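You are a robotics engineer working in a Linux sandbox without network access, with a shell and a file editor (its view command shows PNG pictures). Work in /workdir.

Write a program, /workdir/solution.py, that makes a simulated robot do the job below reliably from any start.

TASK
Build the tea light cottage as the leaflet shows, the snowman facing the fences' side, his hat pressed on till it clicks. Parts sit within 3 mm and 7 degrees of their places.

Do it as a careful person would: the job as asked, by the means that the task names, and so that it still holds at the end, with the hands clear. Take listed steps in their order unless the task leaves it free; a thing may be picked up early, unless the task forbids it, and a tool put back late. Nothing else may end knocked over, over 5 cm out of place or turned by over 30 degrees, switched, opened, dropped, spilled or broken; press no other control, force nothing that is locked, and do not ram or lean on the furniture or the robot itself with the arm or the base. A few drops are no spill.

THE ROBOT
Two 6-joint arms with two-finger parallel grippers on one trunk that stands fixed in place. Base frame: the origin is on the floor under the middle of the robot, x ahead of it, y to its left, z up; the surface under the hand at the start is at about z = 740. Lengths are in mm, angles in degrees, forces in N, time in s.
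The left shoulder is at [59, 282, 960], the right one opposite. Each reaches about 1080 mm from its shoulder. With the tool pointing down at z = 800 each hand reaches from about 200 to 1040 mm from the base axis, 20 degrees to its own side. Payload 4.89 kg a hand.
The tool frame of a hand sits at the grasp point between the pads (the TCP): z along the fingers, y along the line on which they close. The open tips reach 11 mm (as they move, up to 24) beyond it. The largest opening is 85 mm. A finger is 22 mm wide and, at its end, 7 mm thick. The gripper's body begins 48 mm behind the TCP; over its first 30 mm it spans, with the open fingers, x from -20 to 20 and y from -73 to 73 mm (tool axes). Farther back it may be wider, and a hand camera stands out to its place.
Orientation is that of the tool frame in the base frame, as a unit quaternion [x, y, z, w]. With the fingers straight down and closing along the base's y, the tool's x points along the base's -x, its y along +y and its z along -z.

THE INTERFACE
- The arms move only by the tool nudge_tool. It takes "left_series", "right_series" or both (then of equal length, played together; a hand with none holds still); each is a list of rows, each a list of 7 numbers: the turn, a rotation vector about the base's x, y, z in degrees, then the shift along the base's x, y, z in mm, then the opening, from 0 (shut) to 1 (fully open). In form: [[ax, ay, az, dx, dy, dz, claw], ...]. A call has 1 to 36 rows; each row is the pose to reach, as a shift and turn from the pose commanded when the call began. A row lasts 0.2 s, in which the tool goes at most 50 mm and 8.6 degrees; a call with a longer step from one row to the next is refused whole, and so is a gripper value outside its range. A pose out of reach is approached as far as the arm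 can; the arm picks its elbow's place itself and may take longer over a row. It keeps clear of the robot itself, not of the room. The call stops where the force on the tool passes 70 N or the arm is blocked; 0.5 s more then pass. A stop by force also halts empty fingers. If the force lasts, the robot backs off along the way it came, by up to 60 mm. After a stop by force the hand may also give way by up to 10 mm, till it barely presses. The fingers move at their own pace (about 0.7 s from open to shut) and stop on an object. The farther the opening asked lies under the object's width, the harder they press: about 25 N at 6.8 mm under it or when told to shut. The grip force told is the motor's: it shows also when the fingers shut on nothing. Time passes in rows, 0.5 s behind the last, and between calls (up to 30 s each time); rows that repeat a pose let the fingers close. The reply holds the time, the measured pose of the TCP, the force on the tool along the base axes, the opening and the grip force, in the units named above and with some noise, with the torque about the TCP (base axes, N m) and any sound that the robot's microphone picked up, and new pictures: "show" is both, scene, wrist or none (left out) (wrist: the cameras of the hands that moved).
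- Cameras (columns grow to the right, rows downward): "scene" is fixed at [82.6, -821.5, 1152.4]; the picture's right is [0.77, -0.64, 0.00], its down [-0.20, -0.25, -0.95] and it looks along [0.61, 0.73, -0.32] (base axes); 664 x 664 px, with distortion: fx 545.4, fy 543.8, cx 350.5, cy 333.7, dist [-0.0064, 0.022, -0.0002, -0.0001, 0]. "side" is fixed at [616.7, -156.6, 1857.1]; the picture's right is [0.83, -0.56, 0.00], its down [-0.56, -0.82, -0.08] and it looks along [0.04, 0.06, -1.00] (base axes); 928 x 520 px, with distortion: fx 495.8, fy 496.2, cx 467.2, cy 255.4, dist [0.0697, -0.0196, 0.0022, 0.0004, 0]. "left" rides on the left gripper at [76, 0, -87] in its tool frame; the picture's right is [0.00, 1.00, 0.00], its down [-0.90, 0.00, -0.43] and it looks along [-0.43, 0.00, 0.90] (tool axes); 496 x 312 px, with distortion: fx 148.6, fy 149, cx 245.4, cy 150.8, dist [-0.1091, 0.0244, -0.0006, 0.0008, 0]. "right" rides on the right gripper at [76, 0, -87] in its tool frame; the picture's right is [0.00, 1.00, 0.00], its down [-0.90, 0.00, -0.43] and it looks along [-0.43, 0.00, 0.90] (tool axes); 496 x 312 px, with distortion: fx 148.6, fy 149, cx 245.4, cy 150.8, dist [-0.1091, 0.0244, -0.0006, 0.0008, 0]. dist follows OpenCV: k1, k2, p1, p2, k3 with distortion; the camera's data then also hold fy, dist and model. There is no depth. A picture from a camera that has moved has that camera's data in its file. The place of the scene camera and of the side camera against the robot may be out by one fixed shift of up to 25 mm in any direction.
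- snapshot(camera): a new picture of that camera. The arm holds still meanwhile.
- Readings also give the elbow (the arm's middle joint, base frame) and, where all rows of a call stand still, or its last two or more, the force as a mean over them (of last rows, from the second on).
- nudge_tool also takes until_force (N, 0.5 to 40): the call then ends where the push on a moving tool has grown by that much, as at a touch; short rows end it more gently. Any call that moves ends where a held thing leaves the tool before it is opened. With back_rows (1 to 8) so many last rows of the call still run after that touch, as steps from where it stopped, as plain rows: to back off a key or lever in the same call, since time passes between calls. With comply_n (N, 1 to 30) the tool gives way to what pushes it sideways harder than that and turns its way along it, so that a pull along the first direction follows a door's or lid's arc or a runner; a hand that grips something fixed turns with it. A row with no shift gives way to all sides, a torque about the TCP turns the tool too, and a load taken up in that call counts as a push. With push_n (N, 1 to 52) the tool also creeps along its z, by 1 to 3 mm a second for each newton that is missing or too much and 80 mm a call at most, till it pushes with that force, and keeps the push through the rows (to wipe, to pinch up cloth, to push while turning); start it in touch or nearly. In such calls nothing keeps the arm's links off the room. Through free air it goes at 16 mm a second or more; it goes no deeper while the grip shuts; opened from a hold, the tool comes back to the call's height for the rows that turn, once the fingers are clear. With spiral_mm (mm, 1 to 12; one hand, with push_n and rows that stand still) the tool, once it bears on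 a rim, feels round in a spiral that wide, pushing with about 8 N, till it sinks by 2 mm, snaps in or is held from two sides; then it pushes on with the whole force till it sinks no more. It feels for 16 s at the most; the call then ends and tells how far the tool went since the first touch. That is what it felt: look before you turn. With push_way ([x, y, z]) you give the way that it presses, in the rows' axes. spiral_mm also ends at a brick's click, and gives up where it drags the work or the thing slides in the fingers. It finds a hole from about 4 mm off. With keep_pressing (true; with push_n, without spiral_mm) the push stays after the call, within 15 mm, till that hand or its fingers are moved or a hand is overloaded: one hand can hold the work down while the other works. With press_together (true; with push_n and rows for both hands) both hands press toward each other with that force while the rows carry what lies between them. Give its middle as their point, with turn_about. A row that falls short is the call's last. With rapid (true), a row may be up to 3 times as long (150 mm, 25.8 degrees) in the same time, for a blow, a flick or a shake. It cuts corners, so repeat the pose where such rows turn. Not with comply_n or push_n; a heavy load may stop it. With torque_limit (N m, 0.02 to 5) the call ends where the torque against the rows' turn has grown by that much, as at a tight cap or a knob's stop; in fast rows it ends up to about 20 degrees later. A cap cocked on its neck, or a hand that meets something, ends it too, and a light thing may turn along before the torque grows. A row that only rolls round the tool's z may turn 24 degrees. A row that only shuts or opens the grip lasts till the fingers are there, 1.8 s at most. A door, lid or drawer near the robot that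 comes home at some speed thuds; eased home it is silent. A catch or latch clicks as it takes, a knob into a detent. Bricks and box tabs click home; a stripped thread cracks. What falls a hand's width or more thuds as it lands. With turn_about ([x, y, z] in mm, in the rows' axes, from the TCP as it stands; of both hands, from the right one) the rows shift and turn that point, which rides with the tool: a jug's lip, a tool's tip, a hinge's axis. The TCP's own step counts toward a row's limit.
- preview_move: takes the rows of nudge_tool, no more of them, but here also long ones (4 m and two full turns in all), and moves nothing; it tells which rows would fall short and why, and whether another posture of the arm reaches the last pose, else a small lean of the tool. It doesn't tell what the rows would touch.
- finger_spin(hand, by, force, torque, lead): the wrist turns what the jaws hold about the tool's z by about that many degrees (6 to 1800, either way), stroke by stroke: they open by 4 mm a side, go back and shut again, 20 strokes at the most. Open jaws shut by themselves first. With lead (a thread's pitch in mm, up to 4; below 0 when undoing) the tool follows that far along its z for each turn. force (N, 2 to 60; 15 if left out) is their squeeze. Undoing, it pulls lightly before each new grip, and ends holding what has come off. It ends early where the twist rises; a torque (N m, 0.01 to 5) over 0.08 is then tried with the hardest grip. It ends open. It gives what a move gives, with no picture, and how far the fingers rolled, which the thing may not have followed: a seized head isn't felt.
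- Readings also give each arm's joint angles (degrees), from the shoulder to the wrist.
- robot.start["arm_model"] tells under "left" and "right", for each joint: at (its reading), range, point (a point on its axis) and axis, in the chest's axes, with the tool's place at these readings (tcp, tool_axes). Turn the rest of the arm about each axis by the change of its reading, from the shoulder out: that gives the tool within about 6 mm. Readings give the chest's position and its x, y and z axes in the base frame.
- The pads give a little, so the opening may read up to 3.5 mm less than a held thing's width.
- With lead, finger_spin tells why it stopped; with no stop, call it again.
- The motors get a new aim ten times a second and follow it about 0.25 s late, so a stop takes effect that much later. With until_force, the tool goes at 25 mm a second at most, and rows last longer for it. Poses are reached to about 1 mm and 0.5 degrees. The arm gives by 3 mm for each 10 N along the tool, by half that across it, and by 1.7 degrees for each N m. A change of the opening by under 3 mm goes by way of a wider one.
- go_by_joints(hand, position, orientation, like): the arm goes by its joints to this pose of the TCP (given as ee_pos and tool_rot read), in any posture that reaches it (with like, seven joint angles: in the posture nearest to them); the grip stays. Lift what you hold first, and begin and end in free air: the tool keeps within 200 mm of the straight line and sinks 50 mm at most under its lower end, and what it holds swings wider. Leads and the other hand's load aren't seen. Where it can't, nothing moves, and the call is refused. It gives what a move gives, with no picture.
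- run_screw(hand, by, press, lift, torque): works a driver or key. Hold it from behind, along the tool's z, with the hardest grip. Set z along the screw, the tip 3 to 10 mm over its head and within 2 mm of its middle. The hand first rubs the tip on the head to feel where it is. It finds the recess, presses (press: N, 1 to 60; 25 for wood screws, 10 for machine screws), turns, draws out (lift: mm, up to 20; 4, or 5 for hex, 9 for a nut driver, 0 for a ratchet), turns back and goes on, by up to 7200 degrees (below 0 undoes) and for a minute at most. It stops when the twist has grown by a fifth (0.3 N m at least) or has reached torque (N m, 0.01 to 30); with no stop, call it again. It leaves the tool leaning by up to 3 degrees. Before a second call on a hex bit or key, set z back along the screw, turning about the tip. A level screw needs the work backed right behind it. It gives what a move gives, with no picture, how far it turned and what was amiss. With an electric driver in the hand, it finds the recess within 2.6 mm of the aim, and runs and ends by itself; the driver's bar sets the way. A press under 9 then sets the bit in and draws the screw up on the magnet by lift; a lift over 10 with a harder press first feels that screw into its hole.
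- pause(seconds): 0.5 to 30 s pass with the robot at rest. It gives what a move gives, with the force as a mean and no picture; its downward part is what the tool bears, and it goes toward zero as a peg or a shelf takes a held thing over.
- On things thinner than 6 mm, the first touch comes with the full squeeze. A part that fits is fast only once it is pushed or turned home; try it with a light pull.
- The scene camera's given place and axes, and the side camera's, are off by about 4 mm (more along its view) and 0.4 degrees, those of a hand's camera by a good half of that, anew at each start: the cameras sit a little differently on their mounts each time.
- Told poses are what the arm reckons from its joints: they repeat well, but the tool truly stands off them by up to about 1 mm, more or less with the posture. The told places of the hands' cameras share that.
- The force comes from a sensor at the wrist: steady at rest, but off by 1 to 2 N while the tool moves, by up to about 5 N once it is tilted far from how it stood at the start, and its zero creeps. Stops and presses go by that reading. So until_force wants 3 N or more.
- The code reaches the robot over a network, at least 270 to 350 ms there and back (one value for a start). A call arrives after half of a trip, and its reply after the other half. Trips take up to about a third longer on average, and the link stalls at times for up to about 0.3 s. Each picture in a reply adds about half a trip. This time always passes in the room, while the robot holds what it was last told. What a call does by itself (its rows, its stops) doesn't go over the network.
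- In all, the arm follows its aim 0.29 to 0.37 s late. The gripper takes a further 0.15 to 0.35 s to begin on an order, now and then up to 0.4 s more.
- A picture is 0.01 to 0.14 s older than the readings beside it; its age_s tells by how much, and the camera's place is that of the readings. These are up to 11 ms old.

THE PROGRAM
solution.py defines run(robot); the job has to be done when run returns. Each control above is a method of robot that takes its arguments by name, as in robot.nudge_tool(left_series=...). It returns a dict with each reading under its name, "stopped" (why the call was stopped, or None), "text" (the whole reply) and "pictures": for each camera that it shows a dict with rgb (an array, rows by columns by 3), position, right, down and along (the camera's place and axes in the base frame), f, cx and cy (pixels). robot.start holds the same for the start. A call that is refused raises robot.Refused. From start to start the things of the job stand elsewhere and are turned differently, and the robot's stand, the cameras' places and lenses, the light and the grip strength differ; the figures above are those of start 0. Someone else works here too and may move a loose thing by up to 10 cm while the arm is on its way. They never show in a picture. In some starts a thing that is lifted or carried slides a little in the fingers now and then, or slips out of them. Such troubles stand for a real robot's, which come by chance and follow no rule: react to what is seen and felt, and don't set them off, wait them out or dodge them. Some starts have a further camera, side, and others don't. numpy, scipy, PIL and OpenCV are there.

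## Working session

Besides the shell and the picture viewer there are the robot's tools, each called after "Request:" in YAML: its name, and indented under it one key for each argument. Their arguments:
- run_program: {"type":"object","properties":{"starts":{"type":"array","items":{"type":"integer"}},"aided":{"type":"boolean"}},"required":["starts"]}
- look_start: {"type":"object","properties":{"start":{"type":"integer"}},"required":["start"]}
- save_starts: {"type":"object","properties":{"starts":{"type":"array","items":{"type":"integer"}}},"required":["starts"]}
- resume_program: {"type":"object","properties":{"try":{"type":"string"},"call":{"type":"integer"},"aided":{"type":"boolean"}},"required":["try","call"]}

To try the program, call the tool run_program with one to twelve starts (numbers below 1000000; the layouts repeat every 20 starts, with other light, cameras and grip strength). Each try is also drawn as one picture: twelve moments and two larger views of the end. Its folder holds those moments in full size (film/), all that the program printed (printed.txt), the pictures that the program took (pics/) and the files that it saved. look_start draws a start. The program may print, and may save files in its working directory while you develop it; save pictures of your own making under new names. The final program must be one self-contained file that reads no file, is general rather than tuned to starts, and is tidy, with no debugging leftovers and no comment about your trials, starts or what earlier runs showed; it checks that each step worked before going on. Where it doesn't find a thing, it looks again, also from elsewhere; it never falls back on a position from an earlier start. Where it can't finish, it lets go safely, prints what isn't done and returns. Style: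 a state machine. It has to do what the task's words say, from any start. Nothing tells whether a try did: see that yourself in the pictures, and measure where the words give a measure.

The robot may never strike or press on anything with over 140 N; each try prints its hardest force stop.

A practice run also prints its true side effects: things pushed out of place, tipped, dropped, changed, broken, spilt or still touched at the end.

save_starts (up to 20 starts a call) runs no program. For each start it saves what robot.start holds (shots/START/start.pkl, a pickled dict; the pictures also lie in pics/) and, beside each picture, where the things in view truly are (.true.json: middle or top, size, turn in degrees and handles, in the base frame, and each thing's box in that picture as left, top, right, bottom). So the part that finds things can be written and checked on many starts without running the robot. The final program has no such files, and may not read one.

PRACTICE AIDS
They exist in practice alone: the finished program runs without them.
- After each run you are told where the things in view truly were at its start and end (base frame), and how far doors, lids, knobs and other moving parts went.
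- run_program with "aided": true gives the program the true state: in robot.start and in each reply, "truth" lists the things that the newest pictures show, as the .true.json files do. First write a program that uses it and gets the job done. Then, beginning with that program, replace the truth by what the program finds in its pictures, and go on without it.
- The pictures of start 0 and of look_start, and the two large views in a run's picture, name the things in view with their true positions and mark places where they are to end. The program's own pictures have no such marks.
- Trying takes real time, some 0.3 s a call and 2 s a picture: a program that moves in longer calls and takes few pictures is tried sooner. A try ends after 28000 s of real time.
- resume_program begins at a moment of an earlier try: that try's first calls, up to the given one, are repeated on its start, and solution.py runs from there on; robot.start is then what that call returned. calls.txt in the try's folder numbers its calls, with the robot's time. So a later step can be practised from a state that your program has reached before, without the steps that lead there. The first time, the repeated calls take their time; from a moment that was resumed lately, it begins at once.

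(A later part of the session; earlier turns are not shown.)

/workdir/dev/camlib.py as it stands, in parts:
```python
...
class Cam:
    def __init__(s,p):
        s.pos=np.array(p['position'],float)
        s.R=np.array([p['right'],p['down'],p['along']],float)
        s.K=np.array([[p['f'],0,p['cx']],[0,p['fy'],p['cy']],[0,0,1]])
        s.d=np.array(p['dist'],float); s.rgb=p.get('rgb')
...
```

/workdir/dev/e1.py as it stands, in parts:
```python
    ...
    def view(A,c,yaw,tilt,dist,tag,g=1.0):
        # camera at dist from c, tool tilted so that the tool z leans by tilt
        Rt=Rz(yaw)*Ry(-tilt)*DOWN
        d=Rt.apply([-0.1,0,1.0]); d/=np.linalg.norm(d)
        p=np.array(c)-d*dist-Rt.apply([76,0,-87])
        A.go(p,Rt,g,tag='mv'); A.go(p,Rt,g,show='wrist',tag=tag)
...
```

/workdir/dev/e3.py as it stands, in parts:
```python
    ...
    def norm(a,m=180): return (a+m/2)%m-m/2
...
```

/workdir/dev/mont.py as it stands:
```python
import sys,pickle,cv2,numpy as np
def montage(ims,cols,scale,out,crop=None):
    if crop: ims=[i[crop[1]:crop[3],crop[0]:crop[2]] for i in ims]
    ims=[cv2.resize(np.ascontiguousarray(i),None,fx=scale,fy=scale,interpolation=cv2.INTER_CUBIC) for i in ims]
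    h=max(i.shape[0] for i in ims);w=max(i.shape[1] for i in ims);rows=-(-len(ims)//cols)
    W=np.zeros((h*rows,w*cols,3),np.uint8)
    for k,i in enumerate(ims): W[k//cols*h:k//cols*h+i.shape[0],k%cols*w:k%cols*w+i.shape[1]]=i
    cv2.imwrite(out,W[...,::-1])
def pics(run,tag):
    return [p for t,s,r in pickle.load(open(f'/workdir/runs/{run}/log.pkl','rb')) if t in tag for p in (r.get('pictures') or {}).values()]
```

View /workdir/pics/a.png

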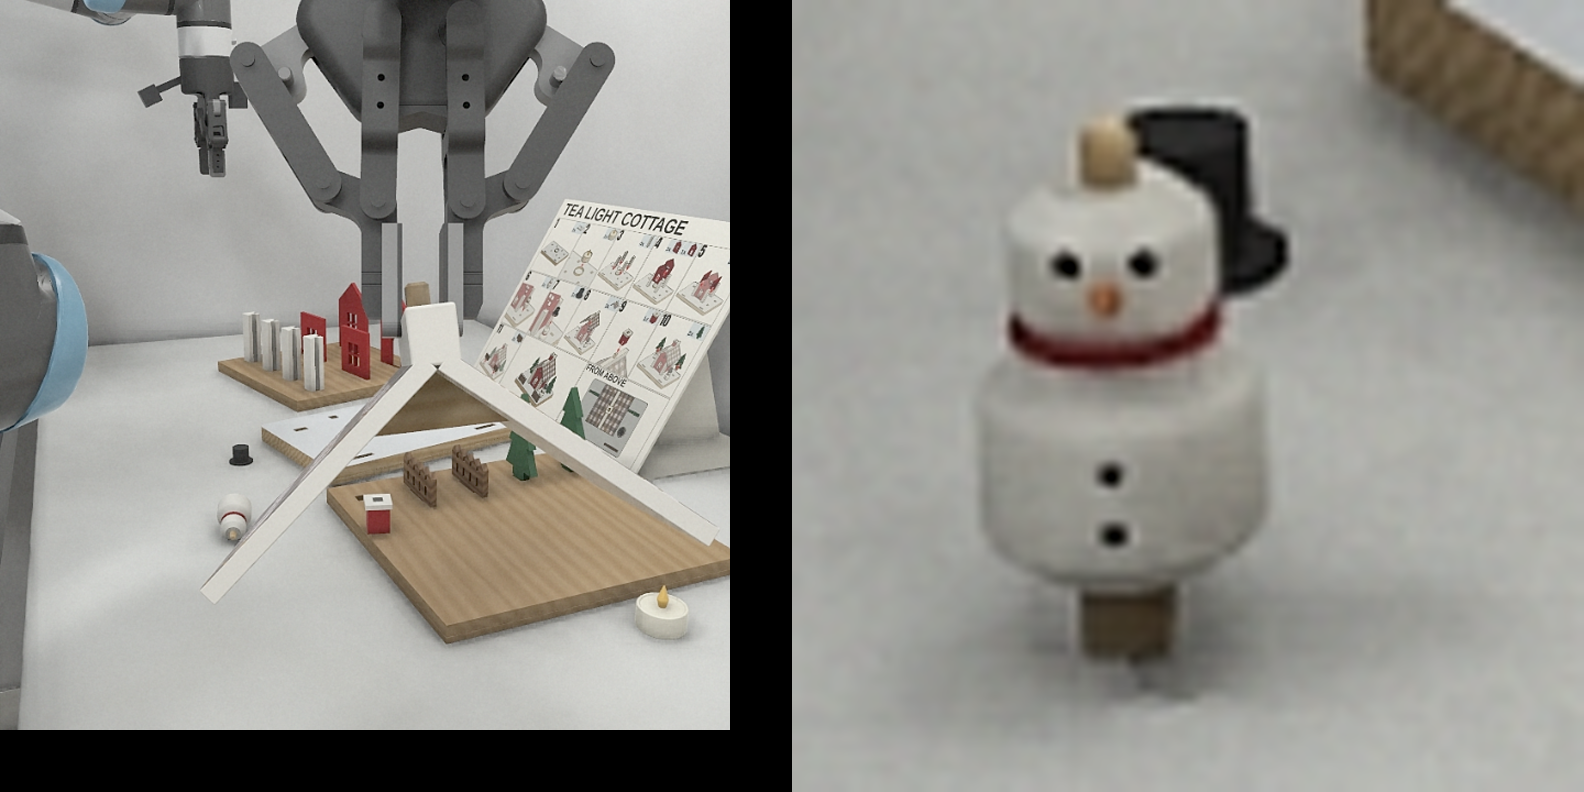

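View /workdir/pics/b.png

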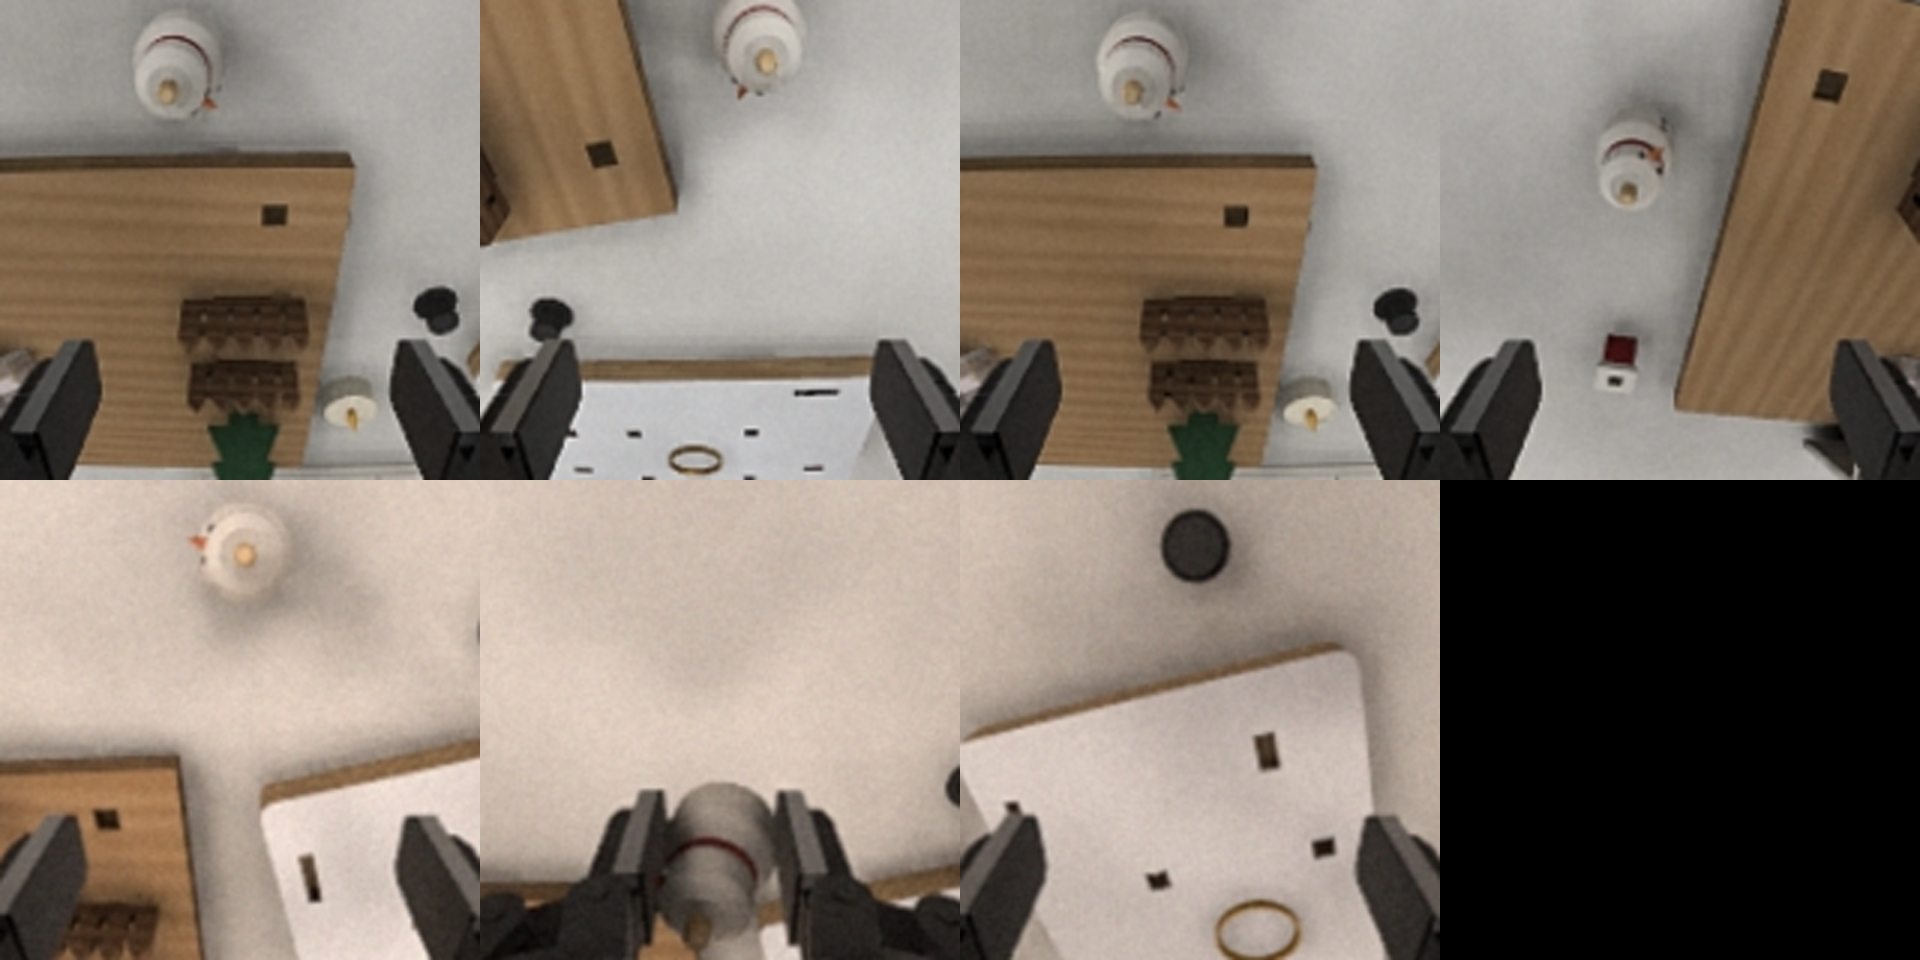

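```bash
mkdir -p /workdir/src && cd /workdir/src && cat > a_geometry.py <<'EOF'
"""Builds the tea light cottage of the leaflet with two arms and their hand cameras.

Every thing is modelled as a union of convex pieces. The models are found and fitted in the
pictures, and they serve to plan grips and paths that touch nothing else. A state machine takes
each part through finding, picking, aligning, seating and checking. Units: mm, degrees, N.
"""
import copy
import functools
import itertools
from dataclasses import dataclass, field

import cv2
import numpy as np
from numpy.linalg import inv, norm
from scipy.spatial import ConvexHull
from scipy.spatial.transform import Rotation

# ------------------------------------------------------------------------------------- poses

X, Y, Z = np.eye(3)


def pose(position=(0, 0, 0), axes=np.eye(3)):
    matrix = np.eye(4)
    matrix[:3, :3] = axes
    matrix[:3, 3] = position
    return matrix


def shift(x=0.0, y=0.0, z=0.0):
    return pose((x, y, z))


def turn(axis, degrees=1.0):
    return pose(axes=Rotation.from_rotvec(np.multiply(axis, degrees), degrees=True).as_matrix())


def about(point, motion):
    return pose(point) @ motion @ pose(np.negative(point))


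def apply(matrix, points):
    return np.asarray(points) @ matrix[:3, :3].T + matrix[:3, 3]


def rotation_vector(matrix):
    return Rotation.from_matrix(matrix[:3, :3]).as_rotvec(degrees=True)


def twist(values):
    """The pose for three shifts and a rotation vector."""
    return pose(values[:3]) @ turn(values[3:])


def heading(matrix):
    return np.degrees(np.arctan2(matrix[1, 0], matrix[0, 0]))


def lean(matrix):
    return np.degrees(np.arccos(np.clip(matrix[2, 2], -1, 1)))


def unit(vectors):
    return vectors / (norm(vectors, axis=-1, keepdims=True) + 1e-12)


# ------------------------------------------------------------------------------------ solids

def box(x, y, z):
    """Corners of a box; each extent is a pair of limits or a half size."""
    limits = [(-span, span) if np.isscalar(span) else span for span in (x, y, z)]
    return np.array(list(itertools.product(*limits)), float)


def plate(outline, half_thickness):
    return np.array([(x, y, z) for x, z in outline for y in (-half_thickness, half_thickness)])


def lathe(profile, sides=20):
    angles = np.arange(sides) * 2 * np.pi / sides
    swell = 2 / (1 + np.cos(np.pi / sides))
    return np.array([(r * swell * np.cos(a), r * swell * np.sin(a), z)
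                     for r, z in profile for a in angles])


def mirrored(outline):
    return [(sign * x, z) for x, z in outline for sign in (-1, 1)]


class Shape:
    """A union of convex pieces, each given as (corners, colour) or (corners, colour, top's)."""

    def __init__(self, pieces):
        planes, colours, edges, edge_faces, triangles, triangle_faces = [], [], [], [], [], []
        self.pieces = []
        for corners, *names in pieces:
            hull = ConvexHull(corners)
            faces, face_of = np.unique(hull.equations.round(5) + 0.0, axis=0, return_inverse=True)
            face_of = face_of.ravel() + len(planes)
            for k, j in zip(*np.nonzero(face_of[:, None] < face_of[hull.neighbors])):
                edges.append(corners[np.delete(hull.simplices[k], j)])
                edge_faces.append((face_of[k], face_of[hull.neighbors[k, j]]))
            self.pieces.append(np.arange(len(faces)) + len(planes))
            planes.extend(faces)
            colours.extend(COLOUR_NAMES.index(names[-1 if face[2] > 0.7 else 0]) for face in faces)
            triangles.extend(corners[hull.simplices])
            triangle_faces.extend(face_of)
        self.normals, self.offsets = np.array(planes)[:, :3], np.array(planes)[:, 3]
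        self.colours = np.array(colours)
        self.edges, self.edge_faces = np.array(edges), np.array(edge_faces)
        self.creased = self.normals[self.edge_faces].prod(1).sum(1) < 0.85
        self.triangles, self.triangle_faces = np.array(triangles), np.array(triangle_faces)
        self.hubs = np.array([(piece[0].min(0) + piece[0].max(0)) / 2 for piece in pieces])
        self.spans = np.array([norm(piece[0] - hub, axis=1).max()
                               for piece, hub in zip(pieces, self.hubs)])
        corners = np.vstack([piece[0] for piece in pieces])
        self.corners = corners[ConvexHull(corners).vertices]
        self.middle = (corners.min(0) + corners.max(0)) / 2
        self.radius = norm(corners - self.middle, axis=1).max()

    def cast(self, eye, rays):
        """Per ray from the eye: the inverse range of the first hit (0: none) and its face."""
        nearness, face = np.zeros(len(rays)), np.zeros(len(rays), int)
        gaps = -(self.normals @ eye + self.offsets) + 1e-9
        scaled = self.normals / gaps[:, None]
        for faces, passing in zip(self.pieces, rays_passing(eye, rays, self.hubs, self.spans)):
            index = np.flatnonzero(passing)
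            front, back = faces[gaps[faces] < 0], faces[gaps[faces] > 0]
            if len(index) and len(front):
                entries = scaled[front] @ rays[index].T
                entry = entries.min(0)
                hit = entry > np.maximum((scaled[back] @ rays[index].T).max(0), nearness[index])
                nearness[index[hit]] = entry[hit]
                face[index[hit]] = front[entries[:, hit].argmin(0)]
        return nearness, face

    def distance(self, points):
        """A lower bound on each point's distance from the shape, negative inside it."""
        heights = self.normals @ points.T + self.offsets[:, None]
        return np.min([heights[faces].max(0) for faces in self.pieces], axis=0)

    @functools.cached_property
    def skin(self):
        """Points strewn over the outer surface, their faces and the area that each stands for."""
        random = np.random.default_rng(0)
        a, b, c = self.triangles.transpose(1, 0, 2)
        areas = norm(np.cross(b - a, c - a), axis=1) / 2
        odds = areas * RARITY[self.colours[self.triangle_faces]]
        pick = random.choice(len(areas), 4000, p=odds / odds.sum())
        points = (random.dirichlet((1, 1, 1), len(pick))[..., None] * self.triangles[pick]).sum(1)
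        faces = self.triangle_faces[pick]
        outer = self.distance(points + 0.02 * self.normals[faces]) > 0
        return points[outer], faces[outer], (odds.sum() * areas / odds)[pick][outer] / len(pick)

    @functools.cached_property
    def frame(self):
        """Points along all the edges, for tests of clearance."""
        points = np.vstack([np.linspace(a, b, int(norm(b - a) / 5) + 2) for a, b in self.edges])
        points = points[self.distance(points) > -0.3]
        return points[np.unique((points / 2.5).round(), axis=0, return_index=True)[1]]


def rays_passing(eye, rays, hubs, spans):
    """For each ball, which of the unit rays pass through it."""
    ways = hubs - eye
    tangents = (ways ** 2).sum(1) - spans ** 2
    return ways @ rays.T > np.where(tangents > 0, np.sqrt(np.abs(tangents)), -1e9)[:, None]


@dataclass(eq=False)
class Body:
    name: str
    shape: Shape
    pose: np.ndarray

    @property
    def middle(self):
        return apply(self.pose, self.shape.middle)

    @property
    def corners(self):
        return apply(self.pose, self.shape.corners)

    def at(self, new_pose):
        return Body(self.name, self.shape, new_pose)


def trace(bodies, eye, rays):
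    """Per ray: inverse range, index of the body hit (-1: none), colour class and shaded colour."""
    nearness, owner = np.zeros(len(rays)), np.full(len(rays), -1)
    colour, upness = np.zeros(len(rays), int), np.ones(len(rays))
    passes = rays_passing(eye, rays, np.array([body.middle for body in bodies]),
                          np.array([body.shape.radius for body in bodies]))
    for k, (body, passing) in enumerate(zip(bodies, passes)):
        index = np.flatnonzero(passing)
        if len(index):
            near, face = body.shape.cast(apply(inv(body.pose), eye), rays[index] @ body.pose[:3, :3])
            hit = near > nearness[index]
            index, face = index[hit], face[hit]
            nearness[index], owner[index], colour[index] = near[hit], k, body.shape.colours[face]
            upness[index] = body.shape.normals[face] @ body.pose[2, :3]
    return nearness, owner, colour, ALBEDO[colour] * (0.72 + 0.28 * upness[:, None])

EOF
cat > b_models.py <<'EOF'

# ------------------------------------------------------------------------------------ models

# Colours as a camera shows a level face, with the table's own colour as the unit.
COLOURS = {
    'table': (1.0, 1.0, 1.0), 'snow': (1.07, 1.11, 1.2), 'white': (1.15, 1.14, 1.1),
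    'cream': (1.15, 1.1, 0.97), 'wood': (0.88, 0.66, 0.43), 'peg': (1.05, 0.85, 0.6),
    'brown': (0.55, 0.39, 0.28), 'hole': (0.27, 0.2, 0.13), 'red': (0.8, 0.2, 0.22),
    'green': (0.22, 0.43, 0.29), 'black': (0.2, 0.2, 0.2), 'brass': (0.8, 0.63, 0.3),
    'orange': (1.15, 0.7, 0.35), 'plaid': (0.8, 0.72, 0.72), 'paper': (0.95, 0.93, 0.87),
    'hand': (0.2, 0.2, 0.2)}
COLOUR_NAMES = list(COLOURS)
ALBEDO = np.array(list(COLOURS.values()))
RARITY = np.array([{'hole': 12, 'brass': 4, 'orange': 10, 'peg': 2}.get(name, 1) for name in COLOURS])

BOARD = 16.0  # thickness of the plinth and the trays
SOCKET = 10.0  # how deep a peg or tab sits in them
HOUSE_Y, POST_X, POST_Y = 22.0, 44.0, 39.0
SNOWMAN_XY, FIR_XY, FENCE_XY = (93.0, -15.0), (100.0, 46.0), (88.0, -70.0)


def plinth_pieces():
    arc = [(124 + 10 * np.cos(a), 75 + 10 * np.sin(a)) for a in np.linspace(0, np.pi / 2, 5)]
    slab = [(sx * x, sy * y, z) for x, y in arc for sx, sy, z in box(1, 1, (-BOARD, 0))]
    holes = [(*SNOWMAN_XY, 5.4, 5.4)]
    for side in (-1, 1):
        holes += [(side * POST_X, HOUSE_Y + end * POST_Y, 5.4, 5.4) for end in (-1, 1)]
        holes += [(side * FIR_XY[0], FIR_XY[1], 8.4, 4.4), (side * FENCE_XY[0], FENCE_XY[1], 15.4, 3.4)]
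    ring = lathe([(20, 0), (23, 0), (20, 9), (23, 9)], 16).reshape(4, 16, 3) + (0, HOUSE_Y, 0)
    return ([(np.array(slab), 'wood', 'snow')]
            + [(box(dx, dy, (-1, 0.05)) + (x, y, 0), 'hole') for x, y, dx, dy in holes]
            + [(ring[:, [k - 1, k]].reshape(-1, 3), 'brass') for k in range(16)])


def post_pieces():
    body = (10, 86)
    return [(box(5, 5, (0, 10)), 'peg'), (box((-10, 4.5), (-10, 4.5), body), 'white'),
            (box((4.5, 10), (-10, -3.4), body), 'white'), (box((-10, -3.4), (4.5, 10), body), 'white'),
            (box((3.4, 10), (3.4, 10), body), 'white')]


def panel(half_width, height, opening, sill, lintel):
    """A board with an opening in its middle."""
    return [box((-half_width, -opening), 3, (0, height)), box((opening, half_width), 3, (0, height)),
            box(opening, 3, (0, sill)), box(opening, 3, (lintel, height))]


def mullions(opening, sill, lintel):
    return [box(1.2, 3, (sill, lintel)), box(opening, 3, 1.2) + (0, 0, (sill + lintel) / 2)]


def wall_pieces():
    return [(piece, 'red') for piece in panel(34, 78, 14, 23, 57) + mullions(14, 23, 57)]


def gable_pieces(door):
    peak = plate(mirrored([(39, 89)]) + [(0, 122)], 3)
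    pieces = panel(39, 89, 13, 8, 55.6) if door else panel(39, 89, 14, 44, 80) + mullions(14, 44, 80)
    return [(piece, 'red') for piece in pieces + [peak]]


def fence_pieces():
    picket = plate(mirrored([(5, 10), (5, 39)]) + [(0, 45)], 3)
    pieces = [box(15, 3, (0, 11)), box(33, 3, (10, 18)), box(33, 3, (28, 34))]
    return [(piece, 'brown') for piece in pieces + [picket + (14 * k, 0, 0) for k in range(-2, 3)]]


def fir_pieces():
    tiers = [[(8, 0), (8, 10)], [(11, 10), (11, 19.5)], [(26, 19.5), (15.2, 46.5)],
             [(20.8, 46.5), (9.7, 71)], [(13.7, 71), (0.1, 101)]]
    return [(plate(mirrored(tier), 4), 'green') for tier in tiers]


def snowman_pieces():
    """The snowman faces along -y."""
    coal = lathe([(0.8, -1.3), (1.5, 0), (0.8, 1.3)], 6)
    nose = apply(turn(X, 90), lathe([(2.0, 10.5), (0.4, 18.5)], 8)) + (0, 0, 46)
    spots = [(-4.2, -10.6, 50), (4.2, -10.6, 50), (0, -15.8, 26), (0, -15.8, 19)]
    return [(box(5, 5, (0, 10)), 'peg'), (lathe([(11, 10), (16, 15), (16, 31), (10, 37)]), 'white'),
            (lathe([(11, 37), (12, 38), (12, 39.5), (11, 40.5)]), 'red'),
            (lathe([(10, 40), (11.5, 42), (11.5, 52), (8, 55)]), 'white'),
            (lathe([(3, 55), (3, 61), (2, 62.5)], 10), 'peg'), (nose, 'orange')
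            ] + [(coal + spot, 'black') for spot in spots]


def roof_pieces():
    """The ridge runs along y; the origin lies where the two undersides meet."""
    slabs = [plate([(0, 0), (side * 68.5, -57.5), (side * 71.7, -53.7), (side * 3.2, 3.8)], 62)
             for side in (-1, 1)]
    return [(slab, 'white', 'plaid') for slab in slabs] + [
        (box(7, 62, (1, 16.5)), 'white'), (box(4, 4, (16, 29)), 'peg'),
        (plate([(0, 0), (-19, -16), (19, -16)], 35), 'wood')]


def chimney_pieces():
    return [(box(10, 10, (0, 24)), 'red'), (box(12, 12, (24, 29)), 'white'),
            (box(4.4, 4.4, (-0.05, 29.05)), 'hole')]


def light_pieces():
    return [(lathe([(19, 0), (19, 16)], 24), 'cream'),
            (lathe([(2, 16), (4, 22), (3.5, 26), (0.5, 34)], 8), 'orange')]


def hat_pieces():
    return [(lathe([(14, 0), (14, 2.3)]), 'black'), (lathe([(9, 2), (9, 19)]), 'black')]


def fingertip(opening):
    """How far the fingertips reach beyond the TCP."""
    return np.sqrt(57.15 ** 2 - (opening / 2 - 4.9) ** 2) - 32.5


@functools.lru_cache(maxsize=None)
def hand_shape(opening):
    """The gripper with its camera and the wrist's end, in the tool frame."""
    inner, tip = opening / 2, fingertip(opening)
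    closure = np.radians(46) * (1 - opening / 85)
    knuckle = (inner + 25.5, tip - 50.5)
    crank = (30.6 + 31.7 * np.cos(closure - 0.12), -83.5 + 31.7 * np.sin(closure - 0.12))

    def link(half_width, radius, *joints):
        rim = lathe([(radius, -half_width), (radius, half_width)], 8)[:, [2, 0, 1]]
        return np.vstack([rim + (0, *joint) for joint in joints])

    finger = [box(11, (inner, inner + 6.6), (tip - 37.5, tip)),
              np.vstack([box(7.5, (inner + 6, inner + 13), (tip - 42, tip - 12)),
                         box(7.5, (inner + 6, inner + 8.5), (tip - 12, tip - 4))]),
              link(13.5, 6.5, (inner + 7.5, tip - 44), knuckle), link(15, 7, knuckle, crank),
              link(19.5, 6.5, (inner + 7.5, tip - 44), (13.2, -77.5)), link(12, 8, crank, (30.6, -83.5))]
    body = [np.vstack([box(14, 21, (-66, -65)), box(31, 43, (-100, -82)), box(37.5, 38, (-140, -110))]),
            lathe([(40, -200), (40, -130)], 10), box((-54, -28), 18, (-135, -77))]
    camera = [box((66, 102), 22, (-122, -79)), box((30, 80), 10, (-150, -110))]
    pieces = finger + [piece * (1, -1, 1) for piece in finger] + body + camera
    return Shape([(piece, 'hand') for piece in pieces])

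EOF
cat > c_vision.py <<'EOF'

# ---------------------------------------------------------------------------------- pictures

@functools.lru_cache(maxsize=None)
def pixel_rays(lens, width, height):
    """The unit ray of each pixel in the camera's axes."""
    fx, fy, cx, cy, *distortion = lens
    pixels = np.mgrid[:height, :width][::-1].reshape(2, -1, 1).transpose(1, 2, 0).astype(float)
    flat = cv2.undistortPointsIter(pixels, np.array([[fx, 0, cx], [0, fy, cy], [0, 0, 1]]),
                                   np.array(distortion), None, None, (3, 40, 1e-6))
    return unit(np.dstack([flat.reshape(height, width, 2), np.ones((height, width))])).astype('f4')


def sample(image, pixels, method=cv2.INTER_LINEAR):
    """The image's values at pixel positions of any array shape."""
    flat = pixels.reshape(-1, 2).astype('f4')
    padded = np.resize(flat, (len(flat) // 1024 + 1, 1024, 2))
    values = cv2.remap(image, padded, None, method, borderMode=cv2.BORDER_REPLICATE)
    return values.reshape(-1, *image.shape[2:])[:len(flat)].reshape(pixels.shape[:-1] + image.shape[2:])


@dataclass(eq=False)
class Camera:
    """What is learnt about a hand camera: the error of its mount, and its colour cast."""
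    mount: np.ndarray = field(default_factory=pose)
    white: np.ndarray = field(default_factory=lambda: np.full(3, 170.0))


class View:
    """One picture with its camera's place and the hand that stands in it."""

    def __init__(self, picture, camera, hand):
        self.camera, self.hand = camera, hand
        self.told = pose(picture['position'], Rotation.from_matrix(
            np.transpose([picture['right'], picture['down'], picture['along']])).as_matrix())
        self.lens = (picture['f'], picture.get('fy', picture['f']), picture['cx'], picture['cy'],
                     *picture.get('dist', np.zeros(5)))
        self.rgb = np.asarray(picture['rgb'])
        self.size = np.array(self.rgb.shape[1::-1])

    @property
    def pose(self):
        return self.told @ self.camera.mount

    @property
    def eye(self):
        return self.pose[:3, 3]

    @functools.cached_property
    def image(self):
        return cv2.GaussianBlur((self.rgb / self.camera.white).astype('f4'), (0, 0), 0.6)

    def project(self, points):
        return self.project_local(*np.moveaxis(apply(inv(self.pose), points), -1, 0))

    def project_local(self, x, y, z):
        fx, fy, cx, cy, k1, k2, p1, p2, k3 = map(float, self.lens)
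        depth = np.maximum(z, 1e-2)
        x, y = np.clip(x / depth, -3, 3), np.clip(y / depth, -3, 3)
        r2 = x * x + y * y
        gain = 1 + r2 * (k1 + r2 * (k2 + r2 * k3)) + 2 * (p1 * y + p2 * x)
        return np.stack([fx * (x * gain + p2 * r2) + cx, fy * (y * gain + p1 * r2) + cy], -1)

    def rays(self, pixels):
        return unit(sample(pixel_rays(self.lens, *self.size), pixels) @ self.pose[:3, :3].T)

    def holds(self, pixels, margin=0):
        return ((pixels >= margin) & (pixels <= self.size - 1 - margin)).all(-1)


class Outline:
    """Points on the edges of some bodies that a view should show, with the colour step at each."""

    def __init__(self, bodies, view, scene):
        self.view = view
        eye, segments = view.eye, []
        for body in bodies:
            shape = body.shape
            facing = (shape.normals @ apply(inv(body.pose), eye) + shape.offsets > 0)[shape.edge_faces]
            shown = facing.any(1) & (shape.creased | ~facing.all(1))
            segments.append(apply(body.pose, shape.edges[shown]))
        starts, ends = np.vstack(segments).transpose(1, 0, 2)
        lengths = norm(view.project(ends) - view.project(starts), axis=1).clip(1e-3, 400)
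        counts = np.ceil(lengths ** 0.8 / 1.5).astype(int)
        edge = np.repeat(np.arange(len(counts)), counts)
        along = (np.arange(len(edge)) - (counts.cumsum() - counts)[edge] + 0.5) / counts[edge]
        ways = (ends - starts)[edge]
        points = starts[edge] + along[:, None] * ways
        pixels = view.project(points)
        across = unit(view.project(points + 0.1 * unit(ways)) - pixels)[:, ::-1] * (1, -1)
        inside = view.holds(pixels, 4)
        points, pixels, across, edge = points[inside], pixels[inside], across[inside], edge[inside]
        probes = [unit(points - eye), view.rays(pixels - 0.6 * across), view.rays(pixels + 0.6 * across)]
        nearness, owner, _, colour = (
            np.split(values, 3) for values in trace([view.hand, *bodies, *scene], eye, np.vstack(probes)))
        self.step = colour[2] - colour[1]
        jump = np.abs(nearness[2] - nearness[1]) > 0.06 * np.maximum(nearness[1], nearness[2])
        keep = (nearness[0] * (norm(points - eye, axis=1) - 0.6) < 1) & (owner[1] != 0) & (owner[2] != 0)
        keep &= (norm(self.step, axis=1) > 0.05) | jump
        self.points, self.across, self.step = points[keep], across[keep], self.step[keep]
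        self.share = np.minimum(lengths / counts / 1.5, 1)[edge][keep]

    def responses(self, pixels, offsets):
        """How strongly the picture steps in the expected way, at offsets across each edge."""
        spots = np.r_[offsets[:2] - 1, offsets] + 0.5
        profile = sample(self.view.image, pixels[:, None] + spots[:, None] * self.across[:, None],
                         cv2.INTER_CUBIC)
        slope = profile[:, 2:] - profile[:, :-2]
        size = norm(self.step, axis=1, keepdims=True)
        trust = size ** 2 / (size ** 2 + 0.25 ** 2)
        return trust * (slope * unit(self.step)[:, None]).sum(2) + (1 - trust) * norm(slope, axis=2)

    def match(self, pixels, reach):
        """The offset of the likeliest edge within reach of each pixel, and its strength."""
        offsets = np.arange(-np.ceil(reach) - 0.5, np.ceil(reach) + 0.6, 0.5)
        response = self.responses(pixels, offsets)
        left, middle, right = response[:, :-2], response[:, 1:-1], response[:, 2:]
        peaks = np.where((middle > left) & (middle >= right), np.maximum(middle, 0), 0)
        best = (np.sqrt(peaks) * np.exp(-(offsets[1:-1] / reach) ** 2)).argmax(1)
        left, middle, right, strength = (values[np.arange(len(best)), best]
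                                         for values in (left, middle, right, peaks))
        fraction = 0.25 * (right - left) / np.maximum(2 * middle - left - right, 1e-6)
        return offsets[1:-1][best] + fraction.clip(-0.25, 0.25), strength

    def jacobian(self, points, frame):
        """How far each edge moves across itself, per mm and degree of a motion in the frame."""
        base = self.view.project(points)
        gradient = np.stack([((self.view.project(points + 0.01 * axis) - base) * self.across).sum(1)
                             for axis in frame[:3, :3].T], 1) / 0.01
        return np.hstack([gradient, np.radians(np.cross(apply(inv(frame), points), gradient))])


def fit(bodies, views, scene, spread, frame=None, reaches=(4, 2.5, 1.5), mount_spread=None):
    """Moves the bodies, as one, so that their edges fall on those in the views.

    spread is the prior's deviation for three shifts and three turns in the frame. With
    mount_spread the error of the camera's mount is fitted too. Returns the motion's covariance.
    """
    frame = pose(bodies[0].middle) if frame is None else frame
    scene = [body for body in scene if body not in bodies]
    prior = 1 / np.maximum(np.r_[spread, mount_spread or np.zeros(6)], 1e-4) ** 2
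    state, camera = np.zeros(12), views[0].camera
    first_poses, first_mount = [body.pose for body in bodies], camera.mount
    motion = np.eye(4)
    for reach in reaches:
        outlines = [Outline(bodies, view, scene) for view in views]
        outlines = [(outline, apply(inv(motion), outline.points)) for outline in outlines]
        for _ in range(3):
            rows, misses, weights = [np.zeros((0, 12))], [[]], [[]]
            for outline, first_points in outlines:
                points = apply(motion, first_points)
                miss, strength = outline.match(outline.view.project(points), reach)
                rows.append(np.hstack([outline.jacobian(points, frame),
                                       -outline.jacobian(points, outline.view.pose)]))
                misses.append(miss)
                weights.append(outline.share * strength ** 2 / (strength ** 2 + 0.06 ** 2) / 0.6 ** 2)
            rows, misses, weights = np.vstack(rows), np.concatenate(misses), np.concatenate(weights)
            change = np.zeros(12)
            for scale in (0.6, 0.4, 0.3, 0.3):
                robust = weights / (1 + ((misses - rows @ change) / (scale * reach)) ** 2)
                information = rows.T * robust @ rows + np.diag(prior)
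                change = np.linalg.solve(information, rows.T * robust @ misses - prior * state)
            state += change
            motion = frame @ twist(state[:6]) @ inv(frame)
            for body, first_pose in zip(bodies, first_poses):
                body.pose = motion @ first_pose
            if mount_spread:
                camera.mount = first_mount @ twist(state[6:])
    return inv(information)[:6, :6]

EOF
cd ../dev; cat > lib.py <<'EOF'
import glob,pickle,sys,time,re
import numpy as np
np.set_printoptions(precision=2,suppress=True,linewidth=170)
for f in sorted(glob.glob('/workdir/src/*.py')): exec(compile(open(f).read(),f,'exec'))
from mont import montage
def loadlog(run): return pickle.load(open(f'/workdir/runs/{run}/log.pkl','rb'))
def toolpose(rep,side): return pose(rep[side+'_ee_pos'],Rotation.from_quat(rep[side+'_tool_rot']).as_matrix())
def logviews(L,tags,cams=None):
    cams=cams or {s:Camera() for s in ('left','right','scene')}; V=[]
    for t,s,r in L:
        if t in tags:
            for n,p in (r.get('pictures') or {}).items():
                if n in cams:
                    v=View(p,cams[n],Body('hand',hand_shape(int(round(min(r[s+'_width'],85)))),toolpose(r,s))); v.side=n; v.tag=t; V.append(v)
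    return V
def overlay(view,bodies,scene=(),scale=4,pad=12,crop=None,gamma=1.0):
    O=Outline(bodies,view,[b for b in scene if b not in bodies]); px=view.project(O.points)
    if crop is None:
        if not len(px): return np.zeros((10,10,3),'uint8')
        lo=np.maximum(px.min(0)-pad,0).astype(int); hi=np.minimum(px.max(0)+pad,view.size).astype(int)
    else: lo,hi=np.array(crop[:2]),np.array(crop[2:])
    im=view.rgb[lo[1]:hi[1],lo[0]:hi[0]]
    if scale>20: scale=scale/max(im.shape[:2])
    im=cv2.resize(np.ascontiguousarray(((im/255.)**gamma*255).astype('uint8')),None,fx=scale,fy=scale,interpolation=cv2.INTER_CUBIC)
    for p in px: cv2.circle(im,tuple(((p-lo+.5)*scale*16-8).round().astype(int)),14,(0,255,255),-1,cv2.LINE_AA,4)
    return im
def show(ims,cols,out='a'): montage(ims,cols,1,f'/workdir/pics/{out}.png')
EOF
cat > t1.py <<'EOF'
from lib import *
S=Shape(plinth_pieces())
ims=[]
for s in (0,2,14):
    L=loadlog(f'007_start{s}'); T=[t for t in L[0][2]['truth'] if 'plinth' in t['name']][0]
    for side in ('left','right'):
        V=[v for v in logviews(L,['calib']) if v.side==side]
        b=Body('plinth',S,shift(*T['centre'][:2],756)@turn(Z,T['yaw']))
        t=time.time(); C=fit([b],V,[],(10,10,3,0,0,5),mount_spread=(2,2,2,.4,.4,.4),reaches=(6,4,2.5,1.5))
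        m=V[0].camera.mount
        print(s,side,T['centre'],T['yaw'],b.pose[:3,3],round(heading(b.pose),2),m[:3,3],rotation_vector(m),np.sqrt(np.diag(C)),round(time.time()-t,2))
        if s==0: ims+=[overlay(v,[b],scale=900) for v in V[:2]]
show(ims,2)
EOF
python3 t1.py
```

```text
0 left [609.0, 10.0, 752.0] -9.0 [608.75   8.89 763.96] -8.74 [0.85 2.66 4.88] [ 0.   -0.16 -0.14] [0.05 0.05 1.66 0.   0.   0.39] 0.16
0 right [609.0, 10.0, 752.0] -9.0 [609.38   9.52 756.56] -8.77 [-0.34 -1.73 -0.66] [-0.08 -0.02 -0.03] [0.05 0.05 1.66 0.   0.   0.39] 0.15
2 left [705.0, -36.0, 752.0] -89.0 [705.24 -35.71 759.84] -89.12 [1.8  1.59 2.98] [-0.09  0.33  0.09] [0.05 0.05 1.66 0.   0.   0.39] 0.14
2 right [705.0, -36.0, 752.0] -89.0 [705.02 -35.88 758.77] -89.27 [1.39 0.8  1.66] [-0.09 -0.02 -0.14] [0.05 0.05 1.66 0.   0.   0.39] 0.15
14 left [611.0, -26.0, 752.0] -87.0 [609.77 -25.59 757.02] -86.68 [-0.34 -0.96  0.06] [-0.32  0.07  0.06] [0.07 0.07 1.68 0.   0.   0.39] 0.15
14 right [611.0, -26.0, 752.0] -87.0 [609.72 -26.5  761.7 ] -86.63 [-1.1  -2.9   0.99] [-0.23 -0.12  0.02] [0.05 0.05 1.66 0.   0.   0.39] 0.17
```

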